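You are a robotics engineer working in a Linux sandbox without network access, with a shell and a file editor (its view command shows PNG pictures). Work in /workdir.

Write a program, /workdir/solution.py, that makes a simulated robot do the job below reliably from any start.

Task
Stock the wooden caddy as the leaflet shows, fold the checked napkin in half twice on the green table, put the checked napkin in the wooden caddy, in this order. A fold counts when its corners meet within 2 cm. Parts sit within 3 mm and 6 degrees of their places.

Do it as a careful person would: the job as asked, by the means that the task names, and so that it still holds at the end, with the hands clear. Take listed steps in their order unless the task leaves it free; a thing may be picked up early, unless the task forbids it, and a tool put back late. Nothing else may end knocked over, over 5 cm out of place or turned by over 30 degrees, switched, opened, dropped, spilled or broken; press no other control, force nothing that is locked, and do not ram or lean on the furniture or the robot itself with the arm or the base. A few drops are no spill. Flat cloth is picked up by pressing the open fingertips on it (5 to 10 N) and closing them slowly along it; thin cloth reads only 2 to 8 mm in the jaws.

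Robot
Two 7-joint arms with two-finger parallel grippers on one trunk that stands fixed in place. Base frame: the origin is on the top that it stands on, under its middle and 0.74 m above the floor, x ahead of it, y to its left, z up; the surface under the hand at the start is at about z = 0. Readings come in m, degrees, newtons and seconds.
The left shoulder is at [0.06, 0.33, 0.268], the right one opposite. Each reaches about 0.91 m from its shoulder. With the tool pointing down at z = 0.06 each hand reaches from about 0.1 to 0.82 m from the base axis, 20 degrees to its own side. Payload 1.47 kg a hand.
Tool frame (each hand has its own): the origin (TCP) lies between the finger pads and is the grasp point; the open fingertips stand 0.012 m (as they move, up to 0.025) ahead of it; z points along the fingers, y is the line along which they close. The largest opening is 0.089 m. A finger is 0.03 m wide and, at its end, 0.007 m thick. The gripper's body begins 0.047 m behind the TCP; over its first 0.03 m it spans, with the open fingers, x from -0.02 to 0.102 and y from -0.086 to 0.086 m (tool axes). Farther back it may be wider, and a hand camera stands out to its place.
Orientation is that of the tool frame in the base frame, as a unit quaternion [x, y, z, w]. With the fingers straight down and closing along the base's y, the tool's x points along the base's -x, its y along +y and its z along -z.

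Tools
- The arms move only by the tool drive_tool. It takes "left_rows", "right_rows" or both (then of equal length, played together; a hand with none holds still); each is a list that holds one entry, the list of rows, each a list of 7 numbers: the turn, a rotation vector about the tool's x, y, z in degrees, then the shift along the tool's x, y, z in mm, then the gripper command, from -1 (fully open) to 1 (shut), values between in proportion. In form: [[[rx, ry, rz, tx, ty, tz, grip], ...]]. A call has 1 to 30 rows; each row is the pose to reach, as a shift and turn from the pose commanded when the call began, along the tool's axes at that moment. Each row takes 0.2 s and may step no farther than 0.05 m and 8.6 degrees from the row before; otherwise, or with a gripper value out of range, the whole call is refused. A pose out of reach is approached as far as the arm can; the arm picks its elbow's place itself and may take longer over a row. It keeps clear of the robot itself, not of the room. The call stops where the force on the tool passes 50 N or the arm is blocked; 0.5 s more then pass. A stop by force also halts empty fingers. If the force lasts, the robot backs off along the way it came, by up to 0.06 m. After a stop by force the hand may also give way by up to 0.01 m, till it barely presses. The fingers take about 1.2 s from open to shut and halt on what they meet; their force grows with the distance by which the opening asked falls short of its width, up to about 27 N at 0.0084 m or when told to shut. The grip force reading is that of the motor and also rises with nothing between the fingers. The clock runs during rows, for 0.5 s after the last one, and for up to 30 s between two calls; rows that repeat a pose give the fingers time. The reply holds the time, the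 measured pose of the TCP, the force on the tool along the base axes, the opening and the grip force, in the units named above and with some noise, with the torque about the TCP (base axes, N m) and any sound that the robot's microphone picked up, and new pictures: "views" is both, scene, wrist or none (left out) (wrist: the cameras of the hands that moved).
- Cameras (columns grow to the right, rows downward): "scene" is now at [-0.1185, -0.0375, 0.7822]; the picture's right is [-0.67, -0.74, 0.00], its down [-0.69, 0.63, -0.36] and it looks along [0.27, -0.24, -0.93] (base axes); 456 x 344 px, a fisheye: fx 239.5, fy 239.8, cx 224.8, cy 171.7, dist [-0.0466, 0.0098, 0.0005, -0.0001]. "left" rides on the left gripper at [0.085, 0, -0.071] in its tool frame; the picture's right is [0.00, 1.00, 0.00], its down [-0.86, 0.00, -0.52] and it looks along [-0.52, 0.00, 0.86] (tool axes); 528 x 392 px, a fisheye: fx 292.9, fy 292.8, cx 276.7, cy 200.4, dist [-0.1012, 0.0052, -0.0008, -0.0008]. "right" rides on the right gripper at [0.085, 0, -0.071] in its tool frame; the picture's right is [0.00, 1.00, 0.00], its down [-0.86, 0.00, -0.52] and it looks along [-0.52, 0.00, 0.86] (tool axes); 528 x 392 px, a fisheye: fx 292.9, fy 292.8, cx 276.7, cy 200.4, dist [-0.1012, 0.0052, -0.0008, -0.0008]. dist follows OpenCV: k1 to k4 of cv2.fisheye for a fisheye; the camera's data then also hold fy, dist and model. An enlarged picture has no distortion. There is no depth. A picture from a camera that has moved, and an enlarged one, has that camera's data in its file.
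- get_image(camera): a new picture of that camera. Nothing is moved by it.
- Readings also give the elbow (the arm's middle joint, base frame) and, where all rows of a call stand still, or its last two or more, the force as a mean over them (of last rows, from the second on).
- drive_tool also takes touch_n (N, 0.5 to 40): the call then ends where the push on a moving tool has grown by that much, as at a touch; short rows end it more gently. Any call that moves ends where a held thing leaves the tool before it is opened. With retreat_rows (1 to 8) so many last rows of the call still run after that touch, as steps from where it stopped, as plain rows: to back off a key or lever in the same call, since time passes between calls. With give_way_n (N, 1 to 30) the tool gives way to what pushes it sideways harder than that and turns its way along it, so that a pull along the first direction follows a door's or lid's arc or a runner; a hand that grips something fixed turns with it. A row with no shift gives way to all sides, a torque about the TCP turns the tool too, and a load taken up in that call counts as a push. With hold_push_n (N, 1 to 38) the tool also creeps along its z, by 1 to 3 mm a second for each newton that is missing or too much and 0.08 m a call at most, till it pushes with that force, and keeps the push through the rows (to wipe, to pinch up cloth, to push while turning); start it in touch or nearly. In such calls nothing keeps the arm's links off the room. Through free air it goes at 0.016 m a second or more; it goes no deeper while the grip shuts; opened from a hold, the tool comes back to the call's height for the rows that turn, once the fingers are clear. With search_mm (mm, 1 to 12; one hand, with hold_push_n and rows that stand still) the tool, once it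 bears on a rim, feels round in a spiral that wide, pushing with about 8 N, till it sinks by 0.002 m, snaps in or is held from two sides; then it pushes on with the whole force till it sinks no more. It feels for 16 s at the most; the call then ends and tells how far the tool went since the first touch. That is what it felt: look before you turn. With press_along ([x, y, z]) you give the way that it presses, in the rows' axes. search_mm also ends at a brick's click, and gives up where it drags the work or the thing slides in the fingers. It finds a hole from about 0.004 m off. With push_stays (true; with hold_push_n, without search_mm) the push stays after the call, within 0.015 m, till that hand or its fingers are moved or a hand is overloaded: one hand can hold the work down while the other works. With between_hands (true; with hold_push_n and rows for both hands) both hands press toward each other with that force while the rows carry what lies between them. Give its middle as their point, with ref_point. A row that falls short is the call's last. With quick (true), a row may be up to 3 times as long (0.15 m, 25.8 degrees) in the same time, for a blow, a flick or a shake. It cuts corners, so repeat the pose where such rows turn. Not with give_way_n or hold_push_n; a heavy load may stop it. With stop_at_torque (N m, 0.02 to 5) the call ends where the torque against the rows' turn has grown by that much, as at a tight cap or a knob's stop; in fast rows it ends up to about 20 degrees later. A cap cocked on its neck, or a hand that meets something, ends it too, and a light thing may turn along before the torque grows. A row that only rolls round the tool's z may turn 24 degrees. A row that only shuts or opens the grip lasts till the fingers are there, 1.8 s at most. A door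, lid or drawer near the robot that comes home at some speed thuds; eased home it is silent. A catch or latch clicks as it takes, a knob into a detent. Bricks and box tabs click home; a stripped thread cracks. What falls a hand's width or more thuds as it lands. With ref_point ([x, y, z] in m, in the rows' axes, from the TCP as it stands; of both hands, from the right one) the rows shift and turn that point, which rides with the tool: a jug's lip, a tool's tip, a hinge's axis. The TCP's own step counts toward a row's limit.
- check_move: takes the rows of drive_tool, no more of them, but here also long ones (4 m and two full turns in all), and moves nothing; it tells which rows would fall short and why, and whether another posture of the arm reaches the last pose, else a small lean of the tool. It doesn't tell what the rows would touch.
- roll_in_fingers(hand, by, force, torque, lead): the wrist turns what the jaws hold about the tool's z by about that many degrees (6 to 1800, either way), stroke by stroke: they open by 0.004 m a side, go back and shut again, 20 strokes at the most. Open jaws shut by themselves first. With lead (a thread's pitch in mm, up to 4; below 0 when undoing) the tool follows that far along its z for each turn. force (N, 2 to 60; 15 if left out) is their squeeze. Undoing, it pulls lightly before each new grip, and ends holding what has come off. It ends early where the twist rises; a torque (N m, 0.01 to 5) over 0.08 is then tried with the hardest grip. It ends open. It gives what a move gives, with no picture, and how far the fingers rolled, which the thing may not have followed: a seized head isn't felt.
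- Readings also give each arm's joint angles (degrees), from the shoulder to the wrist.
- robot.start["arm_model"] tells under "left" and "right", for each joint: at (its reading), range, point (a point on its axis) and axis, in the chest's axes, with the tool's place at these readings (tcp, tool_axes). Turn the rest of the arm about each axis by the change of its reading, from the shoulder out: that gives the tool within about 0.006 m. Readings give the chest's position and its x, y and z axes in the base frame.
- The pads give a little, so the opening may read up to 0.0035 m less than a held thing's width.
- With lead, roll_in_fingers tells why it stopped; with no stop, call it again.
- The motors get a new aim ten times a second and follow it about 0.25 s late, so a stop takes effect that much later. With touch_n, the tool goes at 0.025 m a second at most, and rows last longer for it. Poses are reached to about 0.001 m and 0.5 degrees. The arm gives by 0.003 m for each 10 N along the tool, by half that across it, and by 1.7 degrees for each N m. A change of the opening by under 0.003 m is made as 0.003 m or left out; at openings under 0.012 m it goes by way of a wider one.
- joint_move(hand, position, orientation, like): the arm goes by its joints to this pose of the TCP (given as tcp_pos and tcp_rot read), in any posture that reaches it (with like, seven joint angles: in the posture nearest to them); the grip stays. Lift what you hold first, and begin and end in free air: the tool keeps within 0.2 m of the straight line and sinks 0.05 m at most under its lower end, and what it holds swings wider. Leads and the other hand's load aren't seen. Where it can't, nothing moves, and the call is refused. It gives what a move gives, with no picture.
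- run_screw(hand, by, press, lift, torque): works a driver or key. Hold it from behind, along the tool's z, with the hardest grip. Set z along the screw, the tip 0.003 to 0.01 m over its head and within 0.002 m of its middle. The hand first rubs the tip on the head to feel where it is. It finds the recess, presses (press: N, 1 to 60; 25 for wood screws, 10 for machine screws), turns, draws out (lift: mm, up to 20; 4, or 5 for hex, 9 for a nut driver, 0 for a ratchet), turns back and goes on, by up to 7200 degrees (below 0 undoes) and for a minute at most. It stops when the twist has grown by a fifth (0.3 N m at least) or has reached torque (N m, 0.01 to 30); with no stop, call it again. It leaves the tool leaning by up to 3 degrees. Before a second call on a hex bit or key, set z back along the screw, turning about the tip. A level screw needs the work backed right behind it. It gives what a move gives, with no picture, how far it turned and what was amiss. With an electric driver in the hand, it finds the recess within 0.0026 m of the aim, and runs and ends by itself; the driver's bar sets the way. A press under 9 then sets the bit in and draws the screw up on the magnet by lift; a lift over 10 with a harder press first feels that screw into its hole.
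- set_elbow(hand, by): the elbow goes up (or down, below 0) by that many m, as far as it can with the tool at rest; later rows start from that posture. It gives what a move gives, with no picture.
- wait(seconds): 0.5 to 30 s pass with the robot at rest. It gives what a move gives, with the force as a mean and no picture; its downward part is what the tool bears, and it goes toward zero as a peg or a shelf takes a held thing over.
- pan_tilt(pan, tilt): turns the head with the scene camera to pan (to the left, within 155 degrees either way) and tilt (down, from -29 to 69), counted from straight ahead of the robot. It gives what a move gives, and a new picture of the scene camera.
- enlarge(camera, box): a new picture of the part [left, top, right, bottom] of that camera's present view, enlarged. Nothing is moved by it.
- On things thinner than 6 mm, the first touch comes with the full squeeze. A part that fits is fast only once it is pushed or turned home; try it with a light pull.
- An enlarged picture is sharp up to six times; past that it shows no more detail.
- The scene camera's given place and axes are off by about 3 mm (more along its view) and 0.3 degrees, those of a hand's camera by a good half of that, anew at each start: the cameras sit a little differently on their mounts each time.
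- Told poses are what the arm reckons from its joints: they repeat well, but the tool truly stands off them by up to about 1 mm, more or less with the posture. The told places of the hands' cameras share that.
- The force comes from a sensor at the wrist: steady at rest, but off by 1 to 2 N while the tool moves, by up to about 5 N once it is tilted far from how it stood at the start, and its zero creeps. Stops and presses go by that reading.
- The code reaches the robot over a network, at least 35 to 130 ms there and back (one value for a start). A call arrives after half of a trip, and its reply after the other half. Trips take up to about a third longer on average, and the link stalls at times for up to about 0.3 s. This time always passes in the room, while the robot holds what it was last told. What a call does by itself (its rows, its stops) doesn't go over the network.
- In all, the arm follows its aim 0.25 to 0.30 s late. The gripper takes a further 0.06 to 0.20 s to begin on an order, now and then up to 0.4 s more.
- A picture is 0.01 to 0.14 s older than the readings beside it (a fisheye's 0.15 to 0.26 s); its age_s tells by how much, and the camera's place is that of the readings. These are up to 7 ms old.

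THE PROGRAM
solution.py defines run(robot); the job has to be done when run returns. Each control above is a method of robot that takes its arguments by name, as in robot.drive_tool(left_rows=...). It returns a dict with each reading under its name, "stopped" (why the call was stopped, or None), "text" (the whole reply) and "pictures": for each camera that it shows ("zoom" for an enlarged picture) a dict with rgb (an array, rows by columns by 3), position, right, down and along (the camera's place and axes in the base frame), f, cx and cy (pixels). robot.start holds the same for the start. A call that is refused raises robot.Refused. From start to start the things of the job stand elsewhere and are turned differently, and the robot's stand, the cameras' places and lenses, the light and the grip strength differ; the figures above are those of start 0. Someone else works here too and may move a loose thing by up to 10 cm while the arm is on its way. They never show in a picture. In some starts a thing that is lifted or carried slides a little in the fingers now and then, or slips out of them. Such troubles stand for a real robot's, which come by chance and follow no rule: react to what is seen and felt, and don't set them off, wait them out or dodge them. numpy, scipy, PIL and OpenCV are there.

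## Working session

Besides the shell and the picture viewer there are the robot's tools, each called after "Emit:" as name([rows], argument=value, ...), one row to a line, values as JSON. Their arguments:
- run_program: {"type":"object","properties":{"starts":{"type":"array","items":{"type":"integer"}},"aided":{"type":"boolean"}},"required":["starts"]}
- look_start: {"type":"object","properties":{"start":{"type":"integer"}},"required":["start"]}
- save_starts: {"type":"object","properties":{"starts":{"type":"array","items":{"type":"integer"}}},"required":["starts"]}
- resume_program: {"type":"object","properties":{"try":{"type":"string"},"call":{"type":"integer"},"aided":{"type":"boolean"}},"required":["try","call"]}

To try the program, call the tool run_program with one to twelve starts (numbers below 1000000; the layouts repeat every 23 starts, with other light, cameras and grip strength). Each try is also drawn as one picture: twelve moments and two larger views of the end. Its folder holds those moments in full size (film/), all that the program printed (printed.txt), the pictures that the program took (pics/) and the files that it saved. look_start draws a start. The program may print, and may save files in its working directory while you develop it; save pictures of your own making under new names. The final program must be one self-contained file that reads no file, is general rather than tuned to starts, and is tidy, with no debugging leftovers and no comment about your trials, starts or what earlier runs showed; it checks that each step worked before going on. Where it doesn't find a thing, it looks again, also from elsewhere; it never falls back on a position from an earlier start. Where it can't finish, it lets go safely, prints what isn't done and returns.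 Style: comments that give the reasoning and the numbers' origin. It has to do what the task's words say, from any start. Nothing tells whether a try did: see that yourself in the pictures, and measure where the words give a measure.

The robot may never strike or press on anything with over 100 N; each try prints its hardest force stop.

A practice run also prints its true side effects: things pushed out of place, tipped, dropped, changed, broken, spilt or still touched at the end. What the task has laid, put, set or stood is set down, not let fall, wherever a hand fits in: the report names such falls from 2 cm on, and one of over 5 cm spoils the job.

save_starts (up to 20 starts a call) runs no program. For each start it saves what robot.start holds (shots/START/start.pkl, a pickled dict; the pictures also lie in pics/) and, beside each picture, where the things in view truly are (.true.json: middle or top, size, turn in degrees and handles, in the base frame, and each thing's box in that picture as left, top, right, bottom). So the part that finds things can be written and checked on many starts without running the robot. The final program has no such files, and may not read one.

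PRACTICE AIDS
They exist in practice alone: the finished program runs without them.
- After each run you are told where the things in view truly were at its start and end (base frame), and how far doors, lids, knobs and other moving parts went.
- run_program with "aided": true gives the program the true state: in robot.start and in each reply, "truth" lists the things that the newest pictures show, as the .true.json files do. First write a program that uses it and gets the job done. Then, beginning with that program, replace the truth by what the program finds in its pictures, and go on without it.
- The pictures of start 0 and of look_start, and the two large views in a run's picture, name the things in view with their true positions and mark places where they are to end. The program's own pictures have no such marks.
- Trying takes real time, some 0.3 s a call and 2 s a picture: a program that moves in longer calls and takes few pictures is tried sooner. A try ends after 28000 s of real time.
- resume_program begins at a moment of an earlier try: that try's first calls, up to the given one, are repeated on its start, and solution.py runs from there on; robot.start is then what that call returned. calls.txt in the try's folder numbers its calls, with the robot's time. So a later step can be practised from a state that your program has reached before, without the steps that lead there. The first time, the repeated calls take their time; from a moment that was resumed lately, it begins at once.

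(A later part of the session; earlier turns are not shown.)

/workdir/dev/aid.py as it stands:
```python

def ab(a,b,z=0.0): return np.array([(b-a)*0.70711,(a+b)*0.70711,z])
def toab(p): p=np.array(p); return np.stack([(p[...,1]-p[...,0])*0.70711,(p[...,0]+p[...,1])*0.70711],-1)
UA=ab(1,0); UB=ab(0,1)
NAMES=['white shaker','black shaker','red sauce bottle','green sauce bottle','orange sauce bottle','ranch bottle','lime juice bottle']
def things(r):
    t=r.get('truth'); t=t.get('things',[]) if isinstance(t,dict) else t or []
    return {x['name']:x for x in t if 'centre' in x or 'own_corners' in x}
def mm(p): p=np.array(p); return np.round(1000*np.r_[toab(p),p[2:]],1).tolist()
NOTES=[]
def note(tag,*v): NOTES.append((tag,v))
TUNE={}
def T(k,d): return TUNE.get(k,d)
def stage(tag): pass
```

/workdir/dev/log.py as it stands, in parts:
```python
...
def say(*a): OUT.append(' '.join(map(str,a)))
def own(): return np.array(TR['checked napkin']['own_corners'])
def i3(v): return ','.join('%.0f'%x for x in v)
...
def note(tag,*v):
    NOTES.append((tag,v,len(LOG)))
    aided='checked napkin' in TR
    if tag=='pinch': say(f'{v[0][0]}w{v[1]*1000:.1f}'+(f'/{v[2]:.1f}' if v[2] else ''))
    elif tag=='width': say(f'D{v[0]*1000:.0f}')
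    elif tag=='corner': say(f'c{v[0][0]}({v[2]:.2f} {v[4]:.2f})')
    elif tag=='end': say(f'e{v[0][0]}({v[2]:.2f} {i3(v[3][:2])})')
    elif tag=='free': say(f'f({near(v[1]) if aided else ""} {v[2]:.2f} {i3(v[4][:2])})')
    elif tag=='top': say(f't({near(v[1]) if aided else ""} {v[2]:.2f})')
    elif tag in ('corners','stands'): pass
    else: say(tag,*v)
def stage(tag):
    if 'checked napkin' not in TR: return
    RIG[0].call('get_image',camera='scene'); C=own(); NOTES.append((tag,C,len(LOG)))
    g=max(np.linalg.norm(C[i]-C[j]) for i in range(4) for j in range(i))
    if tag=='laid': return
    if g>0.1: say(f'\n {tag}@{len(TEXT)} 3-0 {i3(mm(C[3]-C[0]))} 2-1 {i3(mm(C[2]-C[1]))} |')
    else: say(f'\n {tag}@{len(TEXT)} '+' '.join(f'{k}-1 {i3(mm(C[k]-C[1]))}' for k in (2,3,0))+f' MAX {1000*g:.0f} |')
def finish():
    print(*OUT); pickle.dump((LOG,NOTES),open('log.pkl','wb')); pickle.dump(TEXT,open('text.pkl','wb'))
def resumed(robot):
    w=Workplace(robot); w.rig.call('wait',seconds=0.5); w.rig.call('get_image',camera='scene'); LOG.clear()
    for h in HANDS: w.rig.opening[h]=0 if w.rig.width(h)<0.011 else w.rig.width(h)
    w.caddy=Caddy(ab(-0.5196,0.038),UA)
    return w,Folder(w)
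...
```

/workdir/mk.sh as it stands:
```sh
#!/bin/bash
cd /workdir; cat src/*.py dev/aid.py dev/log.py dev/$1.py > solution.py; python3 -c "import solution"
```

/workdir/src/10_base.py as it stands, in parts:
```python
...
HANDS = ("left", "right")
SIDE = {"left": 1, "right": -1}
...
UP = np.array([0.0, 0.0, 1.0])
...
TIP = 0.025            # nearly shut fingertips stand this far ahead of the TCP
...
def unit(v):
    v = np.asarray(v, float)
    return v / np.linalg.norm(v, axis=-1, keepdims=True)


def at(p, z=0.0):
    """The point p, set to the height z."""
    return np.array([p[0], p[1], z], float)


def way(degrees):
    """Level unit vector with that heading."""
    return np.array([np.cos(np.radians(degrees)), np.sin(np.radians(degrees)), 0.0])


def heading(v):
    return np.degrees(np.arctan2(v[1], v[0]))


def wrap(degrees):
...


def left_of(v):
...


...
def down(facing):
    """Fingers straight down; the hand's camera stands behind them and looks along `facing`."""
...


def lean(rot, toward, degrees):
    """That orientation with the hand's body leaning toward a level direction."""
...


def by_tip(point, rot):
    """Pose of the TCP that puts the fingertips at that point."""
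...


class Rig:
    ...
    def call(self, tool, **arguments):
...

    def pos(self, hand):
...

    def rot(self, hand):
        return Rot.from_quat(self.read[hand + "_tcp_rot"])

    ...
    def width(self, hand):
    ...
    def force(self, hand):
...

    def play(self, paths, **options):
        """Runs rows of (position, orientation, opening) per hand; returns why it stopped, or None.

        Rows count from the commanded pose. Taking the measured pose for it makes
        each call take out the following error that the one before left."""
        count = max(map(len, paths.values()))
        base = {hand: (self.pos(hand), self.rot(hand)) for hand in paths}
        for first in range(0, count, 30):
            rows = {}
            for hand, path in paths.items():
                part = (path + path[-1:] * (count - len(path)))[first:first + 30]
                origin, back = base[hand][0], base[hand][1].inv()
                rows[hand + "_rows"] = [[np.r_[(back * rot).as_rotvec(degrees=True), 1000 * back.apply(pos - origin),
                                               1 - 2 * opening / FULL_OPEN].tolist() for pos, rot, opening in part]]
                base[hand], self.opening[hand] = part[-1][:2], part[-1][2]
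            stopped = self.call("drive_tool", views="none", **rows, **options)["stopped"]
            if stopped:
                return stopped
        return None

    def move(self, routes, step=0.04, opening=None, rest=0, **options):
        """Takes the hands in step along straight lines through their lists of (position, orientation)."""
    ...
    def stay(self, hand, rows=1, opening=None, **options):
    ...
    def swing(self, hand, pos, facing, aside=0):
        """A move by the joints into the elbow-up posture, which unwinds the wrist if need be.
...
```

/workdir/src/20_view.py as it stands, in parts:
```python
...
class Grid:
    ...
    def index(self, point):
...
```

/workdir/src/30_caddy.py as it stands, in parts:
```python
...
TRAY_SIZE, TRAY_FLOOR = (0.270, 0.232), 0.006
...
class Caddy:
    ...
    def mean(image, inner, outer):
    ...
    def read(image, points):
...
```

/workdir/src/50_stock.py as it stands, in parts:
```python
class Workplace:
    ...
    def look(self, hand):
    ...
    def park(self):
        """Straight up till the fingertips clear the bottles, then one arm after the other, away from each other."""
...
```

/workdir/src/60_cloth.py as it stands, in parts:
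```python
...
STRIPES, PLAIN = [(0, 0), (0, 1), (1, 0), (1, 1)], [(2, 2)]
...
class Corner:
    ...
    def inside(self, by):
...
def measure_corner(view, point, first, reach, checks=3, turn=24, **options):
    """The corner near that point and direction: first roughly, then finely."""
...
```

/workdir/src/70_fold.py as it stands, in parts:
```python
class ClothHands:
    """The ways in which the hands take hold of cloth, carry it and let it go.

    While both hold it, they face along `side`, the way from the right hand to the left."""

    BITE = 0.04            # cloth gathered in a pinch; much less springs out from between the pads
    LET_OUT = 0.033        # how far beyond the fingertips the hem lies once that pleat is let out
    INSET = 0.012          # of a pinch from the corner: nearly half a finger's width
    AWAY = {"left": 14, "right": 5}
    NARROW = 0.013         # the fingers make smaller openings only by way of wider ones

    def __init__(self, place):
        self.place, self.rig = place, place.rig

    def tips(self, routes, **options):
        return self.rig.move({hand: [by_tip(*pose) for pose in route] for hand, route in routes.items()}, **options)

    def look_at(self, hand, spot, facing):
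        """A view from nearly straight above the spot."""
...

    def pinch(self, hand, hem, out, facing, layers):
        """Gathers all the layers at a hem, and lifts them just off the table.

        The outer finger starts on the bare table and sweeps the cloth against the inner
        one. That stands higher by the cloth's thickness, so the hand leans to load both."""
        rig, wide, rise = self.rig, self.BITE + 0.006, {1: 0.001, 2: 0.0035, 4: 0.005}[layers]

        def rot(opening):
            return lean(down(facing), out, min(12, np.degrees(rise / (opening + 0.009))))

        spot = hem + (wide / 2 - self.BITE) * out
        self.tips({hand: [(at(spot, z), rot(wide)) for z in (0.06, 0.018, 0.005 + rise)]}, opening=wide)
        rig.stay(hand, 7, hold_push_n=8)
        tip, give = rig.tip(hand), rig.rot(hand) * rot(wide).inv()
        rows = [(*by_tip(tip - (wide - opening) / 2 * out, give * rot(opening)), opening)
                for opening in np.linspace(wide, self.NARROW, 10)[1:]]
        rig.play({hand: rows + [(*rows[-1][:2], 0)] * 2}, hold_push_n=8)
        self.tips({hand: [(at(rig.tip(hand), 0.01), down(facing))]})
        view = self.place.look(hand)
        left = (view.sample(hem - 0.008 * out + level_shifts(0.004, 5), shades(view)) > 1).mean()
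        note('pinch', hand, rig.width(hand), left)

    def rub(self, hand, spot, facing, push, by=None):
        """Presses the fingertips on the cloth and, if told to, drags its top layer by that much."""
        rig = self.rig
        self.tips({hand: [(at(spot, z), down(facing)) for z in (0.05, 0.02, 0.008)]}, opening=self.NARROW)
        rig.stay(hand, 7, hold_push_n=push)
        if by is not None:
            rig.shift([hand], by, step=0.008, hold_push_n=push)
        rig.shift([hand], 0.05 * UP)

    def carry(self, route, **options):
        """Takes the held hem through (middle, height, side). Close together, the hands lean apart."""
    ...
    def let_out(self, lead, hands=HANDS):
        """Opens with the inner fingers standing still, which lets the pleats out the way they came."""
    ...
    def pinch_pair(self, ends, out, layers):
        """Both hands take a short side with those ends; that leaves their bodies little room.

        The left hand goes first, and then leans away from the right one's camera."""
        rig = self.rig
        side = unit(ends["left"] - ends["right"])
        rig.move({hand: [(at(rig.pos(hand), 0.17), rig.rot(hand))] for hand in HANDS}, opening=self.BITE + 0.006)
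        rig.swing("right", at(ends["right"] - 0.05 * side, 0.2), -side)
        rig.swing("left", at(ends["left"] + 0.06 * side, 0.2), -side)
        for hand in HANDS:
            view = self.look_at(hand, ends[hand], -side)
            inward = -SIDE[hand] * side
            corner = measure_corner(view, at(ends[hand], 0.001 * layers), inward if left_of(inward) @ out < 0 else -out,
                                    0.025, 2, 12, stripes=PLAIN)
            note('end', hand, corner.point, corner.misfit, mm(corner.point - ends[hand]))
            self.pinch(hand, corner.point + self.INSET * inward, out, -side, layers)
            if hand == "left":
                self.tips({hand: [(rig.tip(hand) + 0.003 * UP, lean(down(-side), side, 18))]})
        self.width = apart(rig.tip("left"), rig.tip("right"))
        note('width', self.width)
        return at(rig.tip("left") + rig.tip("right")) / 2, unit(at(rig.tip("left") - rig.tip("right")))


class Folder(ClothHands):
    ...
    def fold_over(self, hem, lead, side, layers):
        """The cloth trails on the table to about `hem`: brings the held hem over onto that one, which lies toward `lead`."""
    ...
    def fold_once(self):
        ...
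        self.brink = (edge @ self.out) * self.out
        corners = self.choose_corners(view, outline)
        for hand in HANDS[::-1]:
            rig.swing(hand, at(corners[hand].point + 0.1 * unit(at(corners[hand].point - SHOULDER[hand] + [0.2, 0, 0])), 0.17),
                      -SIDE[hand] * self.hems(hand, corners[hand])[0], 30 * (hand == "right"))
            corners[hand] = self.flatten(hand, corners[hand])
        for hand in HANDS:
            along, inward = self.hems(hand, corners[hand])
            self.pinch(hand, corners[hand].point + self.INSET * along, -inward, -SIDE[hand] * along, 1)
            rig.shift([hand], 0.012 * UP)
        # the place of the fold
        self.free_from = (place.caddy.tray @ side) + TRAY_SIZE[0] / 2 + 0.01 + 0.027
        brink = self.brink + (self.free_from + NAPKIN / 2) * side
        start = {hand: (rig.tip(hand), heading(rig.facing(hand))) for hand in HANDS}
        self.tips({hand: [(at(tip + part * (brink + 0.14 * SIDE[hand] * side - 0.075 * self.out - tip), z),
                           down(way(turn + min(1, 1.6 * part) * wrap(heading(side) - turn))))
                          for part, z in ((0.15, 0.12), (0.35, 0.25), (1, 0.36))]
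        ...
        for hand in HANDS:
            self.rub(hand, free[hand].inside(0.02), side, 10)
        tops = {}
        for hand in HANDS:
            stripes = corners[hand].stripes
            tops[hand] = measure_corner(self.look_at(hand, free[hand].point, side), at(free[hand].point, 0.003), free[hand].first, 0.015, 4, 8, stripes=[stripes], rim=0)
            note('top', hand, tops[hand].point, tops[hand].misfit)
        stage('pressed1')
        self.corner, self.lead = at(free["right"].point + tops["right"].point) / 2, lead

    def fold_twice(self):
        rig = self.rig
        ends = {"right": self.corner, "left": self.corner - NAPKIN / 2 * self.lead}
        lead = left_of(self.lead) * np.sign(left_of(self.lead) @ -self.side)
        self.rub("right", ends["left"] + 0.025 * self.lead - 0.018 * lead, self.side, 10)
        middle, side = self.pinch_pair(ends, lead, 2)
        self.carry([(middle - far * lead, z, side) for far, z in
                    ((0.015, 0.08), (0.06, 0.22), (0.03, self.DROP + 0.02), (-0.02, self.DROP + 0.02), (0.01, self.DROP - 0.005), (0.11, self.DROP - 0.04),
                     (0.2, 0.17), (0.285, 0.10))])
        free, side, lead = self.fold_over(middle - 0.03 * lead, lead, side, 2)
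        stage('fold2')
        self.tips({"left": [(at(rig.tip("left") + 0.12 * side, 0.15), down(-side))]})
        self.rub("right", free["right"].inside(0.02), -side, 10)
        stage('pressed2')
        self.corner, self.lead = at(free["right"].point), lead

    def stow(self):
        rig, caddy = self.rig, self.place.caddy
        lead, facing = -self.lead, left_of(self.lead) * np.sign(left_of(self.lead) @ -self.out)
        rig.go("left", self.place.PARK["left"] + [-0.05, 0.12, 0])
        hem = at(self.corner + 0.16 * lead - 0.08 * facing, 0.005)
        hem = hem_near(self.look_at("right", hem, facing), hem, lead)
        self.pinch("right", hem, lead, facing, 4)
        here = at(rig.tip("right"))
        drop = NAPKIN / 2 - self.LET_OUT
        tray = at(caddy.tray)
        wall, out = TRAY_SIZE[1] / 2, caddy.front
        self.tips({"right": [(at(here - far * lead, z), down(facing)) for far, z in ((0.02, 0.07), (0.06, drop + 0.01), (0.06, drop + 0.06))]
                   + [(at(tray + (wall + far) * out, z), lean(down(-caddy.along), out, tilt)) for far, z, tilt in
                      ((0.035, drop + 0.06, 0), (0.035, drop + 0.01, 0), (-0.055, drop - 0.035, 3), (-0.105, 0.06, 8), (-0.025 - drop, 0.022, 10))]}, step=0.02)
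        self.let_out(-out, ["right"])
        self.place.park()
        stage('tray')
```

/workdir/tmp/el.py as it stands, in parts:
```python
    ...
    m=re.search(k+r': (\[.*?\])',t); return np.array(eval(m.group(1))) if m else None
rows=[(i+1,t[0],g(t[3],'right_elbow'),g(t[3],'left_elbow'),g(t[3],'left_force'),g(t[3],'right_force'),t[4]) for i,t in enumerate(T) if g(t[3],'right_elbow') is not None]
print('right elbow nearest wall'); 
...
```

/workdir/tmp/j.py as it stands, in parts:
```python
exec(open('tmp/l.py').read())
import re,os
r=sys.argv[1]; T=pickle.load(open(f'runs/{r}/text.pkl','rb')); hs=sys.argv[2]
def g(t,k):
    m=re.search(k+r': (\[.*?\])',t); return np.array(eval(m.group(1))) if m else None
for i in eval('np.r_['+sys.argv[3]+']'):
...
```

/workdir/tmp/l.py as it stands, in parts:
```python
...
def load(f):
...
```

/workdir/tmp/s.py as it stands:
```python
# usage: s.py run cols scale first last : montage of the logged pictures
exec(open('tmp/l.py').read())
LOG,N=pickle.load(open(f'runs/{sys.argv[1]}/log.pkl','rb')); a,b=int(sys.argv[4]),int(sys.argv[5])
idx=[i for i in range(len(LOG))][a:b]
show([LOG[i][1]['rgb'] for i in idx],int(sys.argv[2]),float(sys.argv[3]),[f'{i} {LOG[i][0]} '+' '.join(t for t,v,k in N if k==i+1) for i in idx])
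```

```bash
cd /workdir; cp src/70_fold.py dev/old70b.txt; cat > dev/e8.py <<'E'
def pinchs(f,hand,hem,out,facing,rise=0.002,aim=0.0,bite=0.04,gap=0.006,push=8,n=10,cap=12,zoom=True,gw=None):
    rig=f.rig; wide=bite+gap
    def rot(o): return lean(down(facing),out,min(cap,np.degrees(rise/(o+0.009))))
    spot=hem+(wide/2-bite)*out
    f.tips({hand:[(at(spot,z),rot(wide)) for z in (0.06,0.018,0.005+rise)]},opening=wide,rest=2)
    F0,T0=rig.force(hand),np.array(rig.read[hand+'_wrist_torque'])
    def cop():
        F=rig.force(hand)-F0; Tq=np.array(rig.read[hand+'_wrist_torque'])-T0
        r=np.array([(-TIP*F[0]-Tq[1])/F[2],(Tq[0]-TIP*F[1])/F[2],0]); return r@out,r@facing,F[2]
    rig.stay(hand,7,hold_push_n=push); c=cop()
    s=f'cop{c[0]*1000:.0f},{c[1]*1000:.0f}'
    if gw:
        rig.stay(hand,10,hold_push_n=push,give_way_n=gw); c=cop(); s+=f' gw{c[0]*1000:.0f},{c[1]*1000:.0f}'
    for _ in range(5):
        if abs(c[0]-aim)<0.006: break
        rise-=0.04*(c[0]-aim)
        rig.play({hand:[(*by_tip(rig.tip(hand),rot(wide)),wide)]*4},hold_push_n=push); c=cop(); s+=f' {rise*1000:.1f}:{c[0]*1000:.0f}'
    tip,give=rig.tip(hand),rig.rot(hand)*rot(wide).inv()
    rows=[(*by_tip(tip-(wide-o)/2*out,give*rot(o)),o) for o in np.linspace(wide,0.013,n)[1:]]
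    rig.play({hand:rows+[(*rows[-1][:2],0)]*2},hold_push_n=push); w0=rig.width(hand)
    f.tips({hand:[(at(rig.tip(hand),0.01),down(facing))]})
    say(s,f'W{w0*1000:.1f}')
def fold2(w,f,inset,press=True,**kw):
    rig=w.rig; C=own()*[1,1,0]; h='right'
    side=left_of(unit(C[1]-C[0])); lead=unit(C[0]-C[1]); facing=-side
    hem=(C[[0,3]]@lead).max()*lead+((C[[0,3]]@side).mean()+inset)*side
    rig.move({h:[(at(rig.pos(h),0.2),rig.rot(h))] for h in HANDS}); rig.go('left',ab(0.2,0.55,0.3),down(way(150)))
    rig.swing(h,at(hem,0.17),facing)
    pinchs(f,h,hem,lead,facing,**kw); here=at(rig.tip(h)); D=f.DROP
    def go(pts,base,facing=facing,**o): f.tips({h:[(at(base-far*lead,z),down(facing)) for far,z in pts]},**{'step':0.025,**o})
    go([(0.015,0.08)],here,rest=2); w.look(h); rig.call('get_image',camera='scene'); say('z',i3(1000*(own()[[3,0],2]-0.08)))
    go([(0.06,0.22),(0.03,D+0.02),(-0.02,D+0.02)],here,rest=3); rig.call('get_image',camera='scene'); w.look(h)
    go([(0.01,D-0.005),(0.11,D-0.04),(0.2,0.17),(0.285,0.10),(0.2,0.125)],here,rest=2)
    guess=at(here-0.03*lead-inset*side,0.003)
    free=measure_corner(w.look(h),guess,side if left_of(side)@lead<0 else -lead,0.04,3,stripes=PLAIN); note('free',h,free.point,free.misfit,free.stripes,mm(free.point-guess))
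    stage('laid'); C=own(); say('2-1',i3(mm(C[2]-C[1])))
    side=max((free.first,free.second),key=lambda v:v@side); lead=unit(lead-(lead@side)*side); say('yaw%.0f'%wrap(heading(side)-45))
    go([(f.LET_OUT+s,z) for s,z in ((0.07,0.09),(0.025,0.045),(0.003,0.02),(0,0.012))],at(free.point)+inset*side,-side,step=0.02); w.look(h)
    f.let_out(lead,[h]); stage('fold2'); f.look_at(h,free.point+0.05*side-0.04*lead,-side)
    if press:
        f.rub(h,free.inside(0.02),-side,10); stage('pressed2'); f.look_at(h,free.point+0.05*side-0.04*lead,-side)
def run(robot):
    w,f=resumed(robot)
    try: fold2(w,f,0.06,gw=1)
    except Exception: say(traceback.format_exc()[-600:])
    finish()
E
./mk.sh e8
```

```text
(no output)
```

Emit:
resume_program(try="runs/036_start44", call=76, aided=true)

```text
start 44: the program ran to its end; ended at 170 s after 32 calls; force stops 0; side effects: none; picture: runs/042_start44/film.png
truly, at the start (base frame, m): white shaker middle [0.717, -0.297, 0.048], turned 135.0 degrees; black shaker middle [0.674, -0.419, 0.048], turned 135.0 degrees; red sauce bottle middle [0.552, -0.462, 0.055], turned 135.0 degrees; green sauce bottle middle [0.729, -0.364, 0.055], turned 135.0 degrees; orange sauce bottle middle [0.607, -0.407, 0.055], turned 135.0 degrees; ranch bottle middle [0.662, -0.352, 0.055], turned 135.0 degrees; lime juice bottle middle [0.619, -0.474, 0.055], turned 135.0 degrees; checked napkin middle [0.194, 0.027, 0.014], its own corners [[0.247, 0.031, 0.001], [0.231, -0.056, 0.004], [0.12, -0.092, 0.001], [0.168, 0.155, 0.001]], 35% lying open; green table top [0.214, -0.26, 0.0], turned 135.0 degrees; wooden caddy top [0.508, -0.227, 0.006], turned 135.0 degrees; table caddy leaflet middle [0.334, -0.637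, 0.133], turned 153.0 degrees; wooden caddy middle [0.486, -0.249, 0.015], turned 135.0 degrees; bottle board middle [0.654, -0.4, 0.004], turned 135.0 degrees
truly, at the end (base frame, m): white shaker middle [0.717, -0.297, 0.048], turned 135.0 degrees; black shaker middle [0.674, -0.419, 0.048], turned 135.0 degrees; red sauce bottle middle [0.552, -0.462, 0.055], turned 135.0 degrees; green sauce bottle middle [0.729, -0.364, 0.055], turned 135.0 degrees; orange sauce bottle middle [0.607, -0.407, 0.055], turned 135.0 degrees; lime juice bottle middle [0.619, -0.474, 0.055], turned 135.0 degrees; checked napkin middle [0.293, 0.061, 0.008], its own corners [[0.28, 0.059, 0.002], [0.216, 0.121, 0.001], [0.209, -0.004, 0.001], [0.22, 0.08, 0.002]], 30% lying open; green table top [0.214, -0.26, 0.0], turned 135.0 degrees; wooden caddy top [0.508, -0.227, 0.006], turned 135.0 degrees; soup bowl middle [0.368, 0.679, 0.194], turned -135.0 degrees; wooden caddy middle [0.486, -0.249, 0.015], turned 135.0 degrees; soup bowl middle [0.516, 0.813, 0.194], turned -135.0 degrees; ladle middle [0.279, 0.88, 0.204], turned 49.0 degrees
cop3,-2 gw1,2 W3.8 z 32,-71 f(2:55,-10 0.35 -32,-7) 2-1 -97,-63,0 yaw14 
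 fold2@24 3-0 57,-42,22 2-1 -98,-64,0 | 
 pressed2@30 3-0 57,-28,0 2-1 -83,-93,0 |
```

```bash
cd /workdir; python3 tmp/s.py 042_start44 4 0.8 0 12
```

```text
(no output)
```

View /workdir/tmp/a.png

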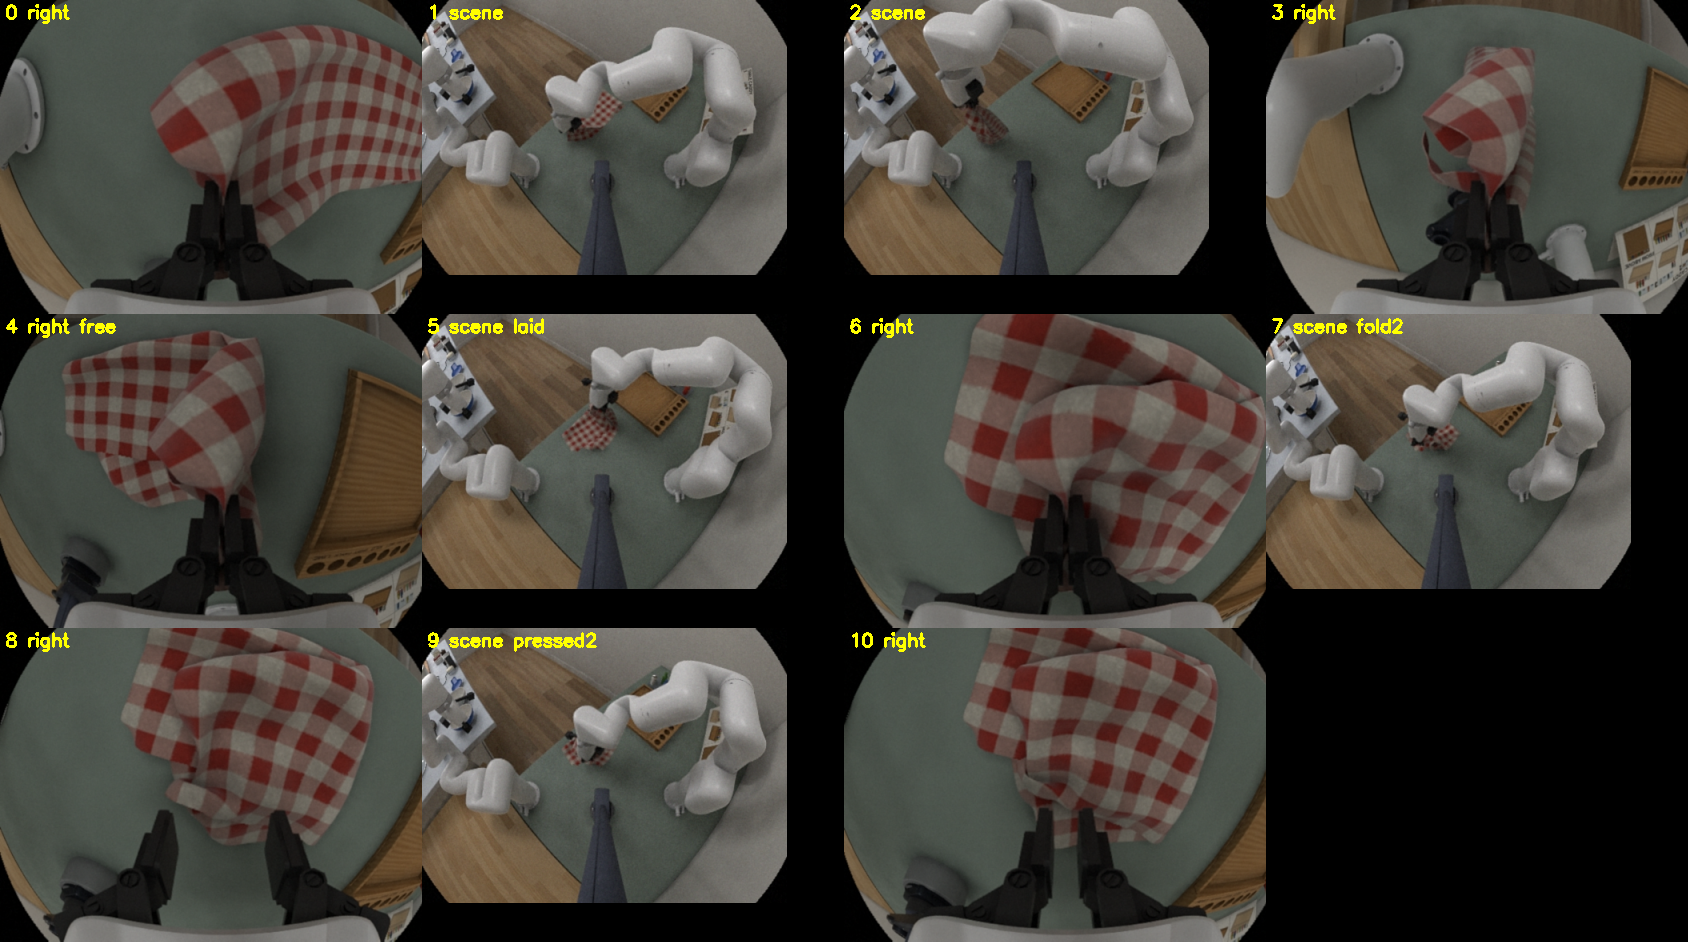

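```bash
cd /workdir; python3 - <<'E'
exec(open('tmp/l.py').read())
import re
def g(t,k):
    m=re.search(k+r': (\[.*?\])',t); return np.array(eval(m.group(1))) if m else None
for r in ('039_start44','037_start44'):
  T=pickle.load(open(f'runs/{r}/text.pkl','rb'))
  for i,t in enumerate(T):
    if t[0]=='drive_tool' and g(t[3],'left_force') is not None:
        H=t[4]; d=np.linalg.norm(np.subtract(H['left'][0],H['right'][0]))
        if d<190:
            o=[i+1,round(d)]
            for h in HANDS:
                F=g(t[3],h+'_force'); Q=g(t[3],h+'_wrist_torque'); q=Rot.from_quat(g(t[3],h+'_tcp_rot'))
                o+=[h[0],[round(x) for x in H[h][0]],np.round(mm(F)).astype(int)//1000,np.round(np.array(mm(Q))/1000,2),np.round(np.array(mm(q.apply([0,0,-1])))/1000,2)]
            print(*o)
E
```

```text
17 168 l [-312, 328, 32] [-1 -1  2] [-0.04  0.11 -0.03] [0.01 0.3  0.95] r [-344, 176, 95] [-1  0 -1] [0.01 0.11 0.  ] [0. 0. 1.]
19 129 l [-312, 328, 32] [-1 -1  2] [ 0.02  0.13 -0.03] [0.01 0.3  0.95] r [-333, 201, 33] [-1  0 -1] [ 0.03  0.1  -0.01] [-0.07  0.    1.  ]
20 129 l [-312, 328, 32] [-1 -1  1] [ 0.02  0.13 -0.03] [0.01 0.3  0.95] r [-334, 201, 24] [-3 -4  8] [ 0.03 -0.14 -0.09] [-0.06  0.    1.  ]
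21 126 l [-312, 328, 32] [-1 -1  1] [ 0.05  0.13 -0.03] [0.01 0.3  0.95] r [-319, 202, 26] [-1 -2  8] [-0.08  0.07 -0.02] [-0.16  0.01  0.99]
22 128 l [-312, 328, 32] [-1 -1  1] [ 0.01  0.11 -0.02] [0.01 0.3  0.95] r [-314, 200, 30] [-1  0 -1] [ 0.06  0.04 -0.01] [0. 0. 1.]
24 130 l [-126, 319, 213] [1 3 3] [ 0.43 -0.06 -0.09] [0.01 0.26 0.97] r [-129, 189, 210] [-2 -3 -4] [ 0.08  0.11 -0.13] [-0.   -0.08  1.  ]
25 130 l [-27, 314, 128] [1 3 4] [ 0.52 -0.05 -0.12] [0.01 0.26 0.97] r [-30, 184, 126] [-3 -4 -6] [ 0.18  0.16 -0.14] [-0.   -0.08  1.  ]
26 131 l [-112, 319, 154] [1 5 6] [ 0.73 -0.06 -0.07] [0.01 0.25 0.97] r [-114, 189, 150] [-2 -6 -7] [ 0.04  0.11 -0.09] [-0.   -0.09  1.  ]
30 132 l [-266, 334, 40] [-1  4  7] [0.75 0.   0.06] [-0.03  0.24  0.97] r [-250, 203, 37] [ 0 -5 -8] [ 0.25  0.2  -0.07] [ 0.01 -0.08  1.  ]
31 132 l [-291, 331, 40] [-1  5  8] [0.8  0.05 0.03] [-0.04  0.24  0.97] r [-274, 200, 38] [ 0 -6 -8] [ 0.25  0.09 -0.09] [ 0.01 -0.08  1.  ]
32 132 l [-290, 330, 100] [-1  5  7] [0.76 0.02 0.03] [-0.04  0.24  0.97] r [-274, 199, 97] [ 0 -5 -8] [ 0.21  0.17 -0.12] [ 0.01 -0.08  1.  ]
16 136 l [-329, 322, 34] [-1 -1  0] [0.   0.03 0.  ] [-0.06  0.01  1.  ] r [-311, 187, 31] [-1  0 -1] [-0.01  0.04  0.01] [-0.01 -0.21  0.98]
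17 136 l [-330, 322, 24] [-2  0  7] [-0.07 -0.2   0.03] [-0.05  0.    1.  ] r [-311, 187, 31] [ 0  0 -1] [0.01 0.02 0.  ] [-0.01 -0.21  0.98]
18 134 l [-316, 321, 27] [-1  1  9] [ 0.08  0.14 -0.01] [-0.15  0.01  0.99] r [-311, 187, 31] [-1  0 -1] [0.   0.04 0.01] [-0.01 -0.21  0.98]
19 133 l [-310, 320, 30] [ 0 -1 -1] [ 0.    0.01 -0.01] [-0.01 -0.01  1.  ] r [-311, 187, 31] [0 0 0] [-0.01 -0.02 -0.01] [-0.01 -0.21  0.98]
23 136 l [-178, 376, 373] [ 2  1 -5] [0.08 0.18 0.11] [ 0.03 -0.    1.  ] r [-314, 374, 377] [-3 -2  4] [-0.12  0.46  0.03] [-0.18 -0.    0.98]
24 137 l [-179, 90, 124] [ 2  3 -9] [0.25 0.57 0.26] [0.03 0.   1.  ] r [-316, 91, 126] [-4 -3  8] [-0.15  0.71  0.12] [-0.18 -0.    0.98]
27 137 l [-179, 174, 148] [  6   3 -11] [0.25 0.42 0.28] [0.03 0.   1.  ] r [-316, 175, 151] [-7 -4 10] [-0.21  1.07  0.17] [-0.19 -0.    0.98]
31 138 l [-190, 309, 36] [  7   2 -15] [0.07 0.74 0.13] [0.02 0.   1.  ] r [-328, 305, 39] [-8 -3 14] [-0.08  1.35  0.13] [-0.18 -0.01  0.98]
34 138 l [-192, 334, 37] [  7   2 -15] [0.16 0.71 0.14] [ 0.02 -0.    1.  ] r [-330, 330, 39] [-9 -3 14] [-0.23  1.35  0.13] [-0.18 -0.01  0.98]
35 138 l [-190, 334, 96] [  8   3 -15] [0.21 0.62 0.19] [ 0.03 -0.    1.  ] r [-328, 329, 98] [-9 -4 13] [-0.24  1.36  0.21] [-0.18 -0.01  0.98]
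```

```bash
cd /workdir; python3 - <<'E'
import cv2,glob,numpy as np
fs=sorted(glob.glob('runs/039_start44/film/*.png')); print(fs)
ims=[cv2.imread(f) for f in fs[2:8]]
cv2.imwrite('tmp/a.png',np.vstack([np.hstack(ims[:3]),np.hstack(ims[3:])]))
E
```

```text
['runs/039_start44/film/00_122s.png', 'runs/039_start44/film/01_122s.png', 'runs/039_start44/film/02_132s.png', 'runs/039_start44/film/03_140s.png', 'runs/039_start44/film/04_156s.png', 'runs/039_start44/film/05_164s.png', 'runs/039_start44/film/06_175s.png', 'runs/039_start44/film/07_181s.png', 'runs/039_start44/film/08_198s.png', 'runs/039_start44/film/09_209s.png', 'runs/039_start44/film/10_221s.png', 'runs/039_start44/film/11_221s.png']
```

View /workdir/tmp/a.png

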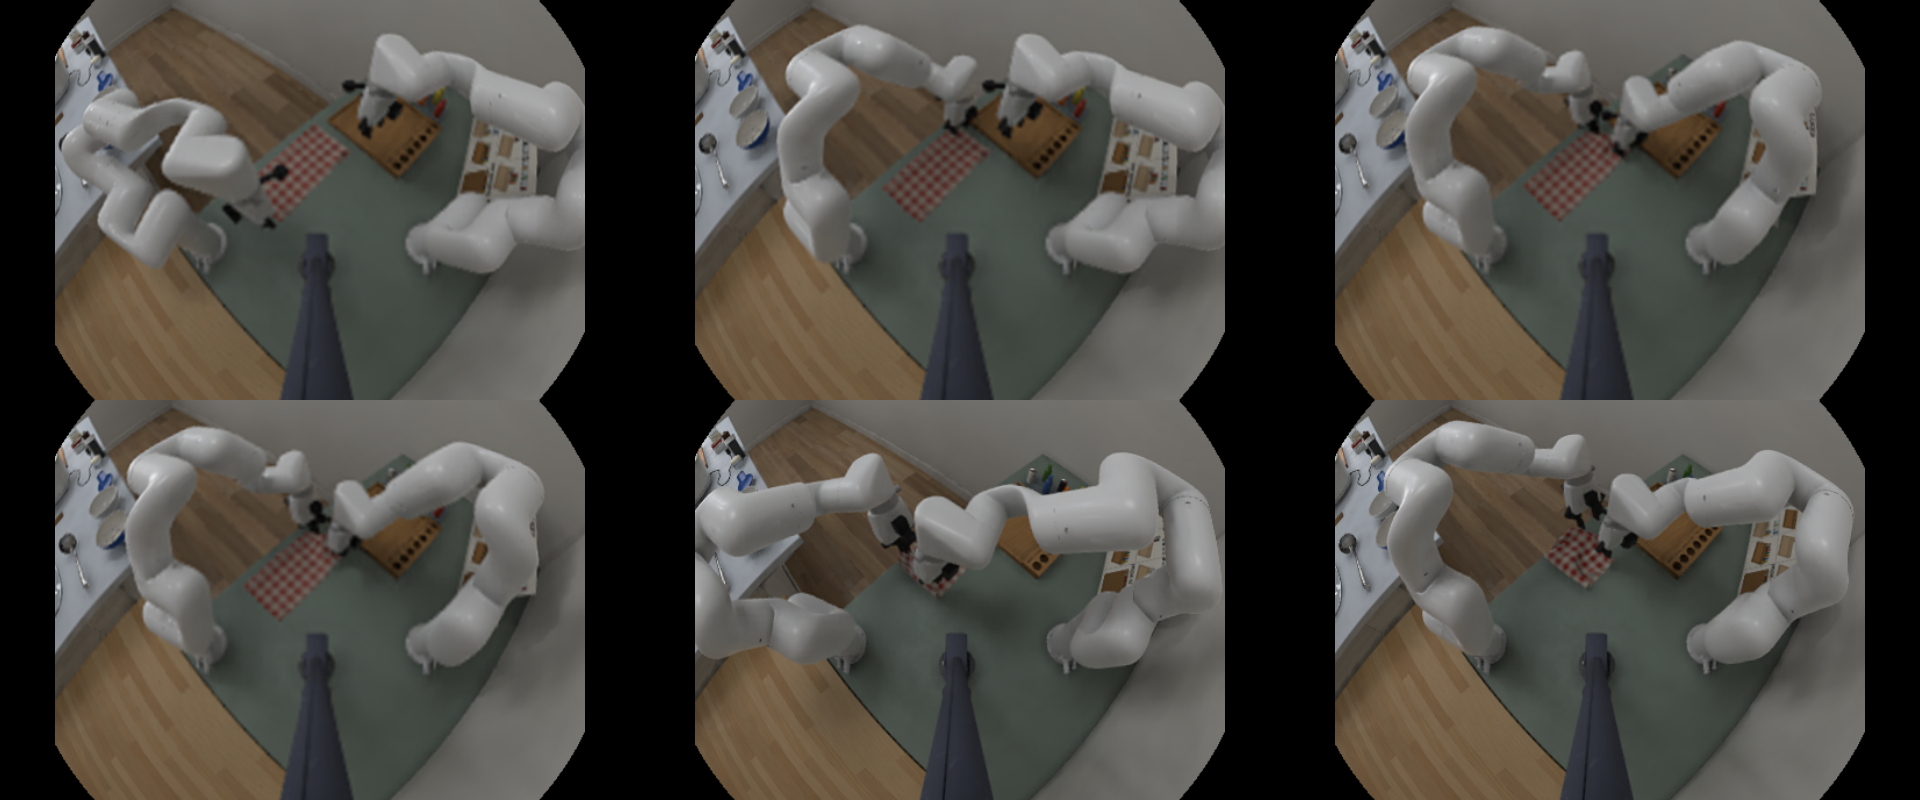

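```bash
cd /workdir; python3 - <<'E'
s=open('src/70_fold.py').read()
a=s.index('    def pinch(self'); b=s.index('    def rub(self')
s=s[:a]+'''    def pinch(self, hand, hem, out, facing):
        """Gathers all the layers at a hem, and lifts them just off the table.

        The outer finger starts on the bare table and sweeps the cloth against the inner one,
        which stands higher by the cloth's thickness. If either bears no load, a layer
        slips under it; so the hand leans till the push acts midway between them."""
        rig, wide, rise = self.rig, self.BITE + 0.006, 0.002

        def rot(opening):
            return lean(down(facing), out, min(12, np.degrees(rise / (opening + 0.009))))

        spot = hem + (wide / 2 - self.BITE) * out
        self.tips({hand: [(at(spot, z), rot(wide)) for z in (0.06, 0.02, 0.009)]}, opening=wide, rest=2)
        free_force, free_torque = rig.force(hand), rig.torque(hand)
        rig.stay(hand, 7, hold_push_n=8)
        log = []
        for _ in range(6):
            force, torque = rig.force(hand) - free_force, rig.torque(hand) - free_torque
            outward = -(torque @ left_of(out) + TIP * force @ out) / max(force[2], 4)
            log.append(outward)
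            if abs(outward) < 0.006:
                break
            rise -= 0.04 * outward                          # 1 mm of rise shifts the push by about 25 mm
            rig.play({hand: [(*by_tip(rig.tip(hand), rot(wide)), wide)] * 4}, hold_push_n=8)
        tip, give = rig.tip(hand), rig.rot(hand) * rot(wide).inv()
        rows = [(*by_tip(tip - (wide - opening) / 2 * out, give * rot(opening)), opening)
                for opening in np.linspace(wide, self.NARROW, 10)[1:]]
        rig.play({hand: rows + [(*rows[-1][:2], 0)] * 2}, hold_push_n=8)
        self.tips({hand: [(at(rig.tip(hand), 0.01), down(facing))]})
        note('pinch', hand, rig.width(hand), log, rise)

'''+s[b:]
s=s.replace('AWAY = {"left": 14, "right": 5}','AWAY = {"left": 22, "right": 0}')
s=s.replace('lean(down(-side), side, 18)','lean(down(-side), side, self.AWAY[hand])').replace('rig.tip(hand) + 0.003 * UP','rig.tip(hand) + 0.006 * UP')
s=s.replace('out, -side, layers)','out, -side)').replace('-SIDE[hand] * along, 1)','-SIDE[hand] * along)')
a=s.index('    def fold_twice(self')
s=s[:a]+'''    def fold_twice(self):
        rig = self.rig
        ends = {"right": self.corner, "left": self.corner - 0.15 * self.lead}
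        lead = left_of(self.lead) * np.sign(left_of(self.lead) @ self.side)
        middle, side = self.pinch_pair(ends, lead, 2)
        self.carry([(middle - far * lead, z, side) for far, z in ((0.015, 0.05), (0.05, 0.09))], rest=2)
        self.place.look("right"); self.place.look("left"); stage('lifted')
        self.carry([(middle - far * lead, z, side) for far, z in
                    ((0.06, 0.22), (0.03, self.DROP + 0.02), (0, self.DROP + 0.02), (0.03, self.DROP - 0.005), (0.13, self.DROP - 0.04),
                     (0.22, 0.17), (0.305, 0.10))])
        free, side, lead = self.fold_over(middle - 0.02 * lead, lead, side, 2)
        stage('fold2')
        self.tips({"left": [(at(rig.tip("left") + 0.12 * side, 0.15), down(-side))]})
        self.look_at("right", free["right"].point, -side)
        self.rub("right", free["right"].inside(0.02), -side, 10)
        self.look_at("right", free["right"].point, -side)
        stage('pressed2')
        self.corner, self.lead, self.across = at(free["right"].point), lead, side

    def stow(self):
        rig, caddy = self.rig, self.place.caddy
        lead = -self.lead
        ends = {"right": self.corner + 0.155 * lead, "left": self.corner + 0.155 * lead + 0.15 * self.across}
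        middle, side = self.pinch_pair(ends, lead, 4)
        wall = at(caddy.tray) + TRAY_SIZE[0] / 2 * caddy.along + 0.015 * caddy.front
        lead, front = -caddy.along, caddy.front
        self.carry([(middle + 0.01 * lead, 0.05, side)] + [(wall + far * lead, z, front) for far, z in ((-0.08, 0.075), (0.02, 0.075), (0.09, 0.05), (0.145, 0.025))], step=0.02)
        self.let_out(lead)
        self.place.park()
        self.look_at("right", caddy.tray, -front)
        stage('tray')
'''
s=s.replace('self.corner, self.lead = at(free["right"].point + tops["right"].point) / 2, lead','self.corner, self.lead = at(free["left"].point), lead')
open('src/70_fold.py','w').write(s)
s=open('src/10_base.py').read()
s=s.replace('''    def play(self, paths''','''    def torque(self, hand):
        return np.array(self.read[hand + "_wrist_torque"])

    def play(self, paths''')
open('src/10_base.py','w').write(s)
s=open('dev/log.py').read()
s=s.replace("say(f'{v[0][0]}w{v[1]*1000:.1f}'+(f'/{v[2]:.1f}' if v[2] else ''))","say(f'{v[0][0]}w{v[1]*1000:.1f}[{i3(np.array(v[2])*1000)}:{v[3]*1000:.1f}]')")
s=s.replace("    if tag=='laid': return\n","    if tag=='laid' and C[:,2].max()>0.05 and np.linalg.norm(C[0]-C[3])>0.1: return\n")
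open('dev/log.py','w').write(s)
E
cat > dev/e7.py <<'E'
def run(robot):
    w,f=resumed(robot); rig=w.rig; C=own()*[1,1,0]
    f.out,f.side=UB,UA; f.brink=0.375*UB; f.free_from=-0.348; f.corner=(C[0]+C[3])/2; f.lead=-left_of(unit(C[1]-C[0]))
    try: f.fold_twice(); f.stow()
    except Exception: say(traceback.format_exc()[-600:])
    finish()
E
cat src/30_caddy.py | head -70; ./mk.sh e7
```

```text
# ---------------------------------------------------------------------------
# The caddy: a row of seven holes in a block, and a tray beside it (measured on the thing)
# ---------------------------------------------------------------------------
HOLES, PITCH, HOLE_RADIUS = 7, 0.040, 0.016
BLOCK_TOP, HOLE_FLOOR = 0.030, 0.008
TRAY_FROM_ROW = 0.161                       # middle of the tray's floor from the row of holes
TRAY_SIZE, TRAY_FLOOR = (0.270, 0.232), 0.006
WOOD = np.array([0.36, -0.29])              # its colour, as a tone


class Caddy:
    """Pose of the caddy: `middle` of the row of holes, and `along` the row from the first hole to the last.

    Seen from the tray, the first hole is on the left; so the tray lies to the right of `along`."""

    def __init__(self, middle, along):
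        self.middle, self.along = at(middle, BLOCK_TOP), unit(at(along))
        self.front = -left_of(self.along)
        self.tray = at(self.middle + TRAY_FROM_ROW * self.front, TRAY_FLOOR)

    def hole(self, number):
        return self.middle + (number - (HOLES - 1) / 2) * PITCH * self.along

    def fitted(self, centres):
        """The pose that fits the measured holes {number: centre}; fewer than three leave its turn as it is."""
        numbers, points = np.array(list(centres)), np.array(list(centres.values()))
        along = self.along if len(centres) < 3 else unit((numbers - numbers.mean()) @ points)
        return Caddy(points.mean(0) - (numbers.mean() - (HOLES - 1) / 2) * PITCH * along, along)


def woodness(tones):
    return np.exp(-np.sum((tones[..., :2] - WOOD) ** 2, -1) / 0.22 ** 2)


def search_caddy(view, grid, first=0, roughly=None):
    """Looks over the grid for the row of holes that are still empty, from number `first` on.

    A hole is a dark disc ringed by wood. `roughly` is the row's direction to within 60 degrees."""
    tones = view.sample(grid.points)
    wood = np.nan_to_num(woodness(tones)).astype(np.float32)
    light = np.nan_to_num(tones[..., 2], nan=-1)
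    count = int(0.022 / grid.cell)
    radius = grid.cell * np.hypot(*np.mgrid[-count:count + 1, -count:count + 1])

    def mean(image, inner, outer):
        kernel = ((radius >= inner) & (radius < outer)).astype(np.float32)
        return cv2.filter2D(image, -1, kernel / kernel.sum())

    dark = np.clip((mean(light, 0.017, 0.022) - mean(light, 0, 0.014)) * mean(wood, 0.017, 0.022), 0, 0.5)
    dark = dark + 1e-3 * cv2.GaussianBlur(dark, (0, 0), 3)          # no ties on the clipped tops
    peaks = np.argwhere((dark == cv2.dilate(dark, np.ones((9, 9)))) & (dark > 0.12))[:, ::-1]

    def read(image, points):
        index = np.clip(np.rint(grid.index(points)).astype(int), 0, np.array(image.shape[::-1]) - 1)
        return image[index[..., 1], index[..., 0]]

    best, found = 0.1, None
    turns = range(0, 360) if roughly is None else heading(roughly) + np.array(sorted(range(-60, 61), key=abs))
    for peak in grid.point(peaks):
        for along in map(way, turns):
            caddy = Caddy(peak + ((HOLES - 1) / 2 - first) * PITCH * along, along)
            darkness = read(dark, caddy.hole(np.arange(first, HOLES)[:, None]))
            # The weakest hole counts most: a row taken one hole off has one on bare wood.
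            score = min(darkness.min() * 2, darkness.mean())
            if score > best and read(wood, caddy.tray + span(along, 0.1, 9)).mean() > 0.3:
                best, found = score, caddy
    return found
```

```bash
cd /workdir; sed -i 's/self.fold_over(middle - 0.02 \* lead, lead, side, 2)/self.fold_over(middle - 0.05 * lead, lead, side, 2)/' src/70_fold.py; ./mk.sh e7
```

```text
(no output)
```

Emit:
resume_program(try="runs/036_start44", call=76, aided=true)

```text
start 44: the program ran to its end; ended at 125 s after 4 calls; force stops 0; side effects: none; picture: runs/043_start44/film.png
truly, at the start (base frame, m): white shaker middle [0.717, -0.297, 0.048], turned 135.0 degrees; black shaker middle [0.674, -0.419, 0.048], turned 135.0 degrees; red sauce bottle middle [0.552, -0.462, 0.055], turned 135.0 degrees; green sauce bottle middle [0.729, -0.364, 0.055], turned 135.0 degrees; orange sauce bottle middle [0.607, -0.407, 0.055], turned 135.0 degrees; ranch bottle middle [0.662, -0.352, 0.055], turned 135.0 degrees; lime juice bottle middle [0.619, -0.474, 0.055], turned 135.0 degrees; checked napkin middle [0.194, 0.027, 0.014], its own corners [[0.247, 0.031, 0.001], [0.231, -0.056, 0.004], [0.12, -0.092, 0.001], [0.168, 0.155, 0.001]], 35% lying open; green table top [0.214, -0.26, 0.0], turned 135.0 degrees; wooden caddy top [0.508, -0.227, 0.006], turned 135.0 degrees; table caddy leaflet middle [0.334, -0.637, 0.133], turned 153.0 degrees; wooden caddy middle [0.486, -0.249, 0.015], turned 135.0 degrees; bottle board middle [0.654, -0.4, 0.004], turned 135.0 degrees
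truly, at the end (base frame, m): red sauce bottle middle [0.552, -0.462, 0.055], turned 135.0 degrees; orange sauce bottle middle [0.607, -0.407, 0.055], turned 135.0 degrees; checked napkin middle [0.306, 0.057, 0.002], its own corners [[0.131, 0.109, 0.001], [0.374, -0.115, 0.001], [0.376, -0.108, 0.004], [0.133, 0.114, 0.003]], 50% lying open; green table top [0.214, -0.26, 0.0], turned 135.0 degrees; wooden caddy top [0.508, -0.227, 0.006], turned 135.0 degrees; wooden caddy middle [0.486, -0.249, 0.015], turned 135.0 degrees
^^^^^^^^^^^^^^^^^^^^^^^^^^^^^^^^^^^^^^^
                     orientation=down(facing).as_quat().tolist())["stopped"]
                     ^^^^^^^^^^^^^^^^^^^^^^^^^^^^^^^^^^^^^^^^^^^^
  File "solution.py", line 1106, in call
    r=_call(s,tool,**kw); TR.update(things(r))
  File "solution.py", line 80, in call
    reply = getattr(self.robot, tool)(**arguments)
           ~~~~~~~~~~~~^^
Refused: it found no way there; nothing moved
```

```bash
cd /workdir; python3 - <<'E'
s=open('src/70_fold.py').read()
s=s.replace('''        rig.swing("right", at(ends["right"] - 0.05 * side, 0.2), -side)
        rig.swing("left", at(ends["left"] + 0.06 * side, 0.2), -side)
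''','''        for hand in HANDS:
            rig.swing(hand, at(ends[hand] + 0.06 * SIDE[hand] * side, 0.2), -side)
''')
open('src/70_fold.py','w').write(s)
E
./mk.sh e7
```

```text
(no output)
```

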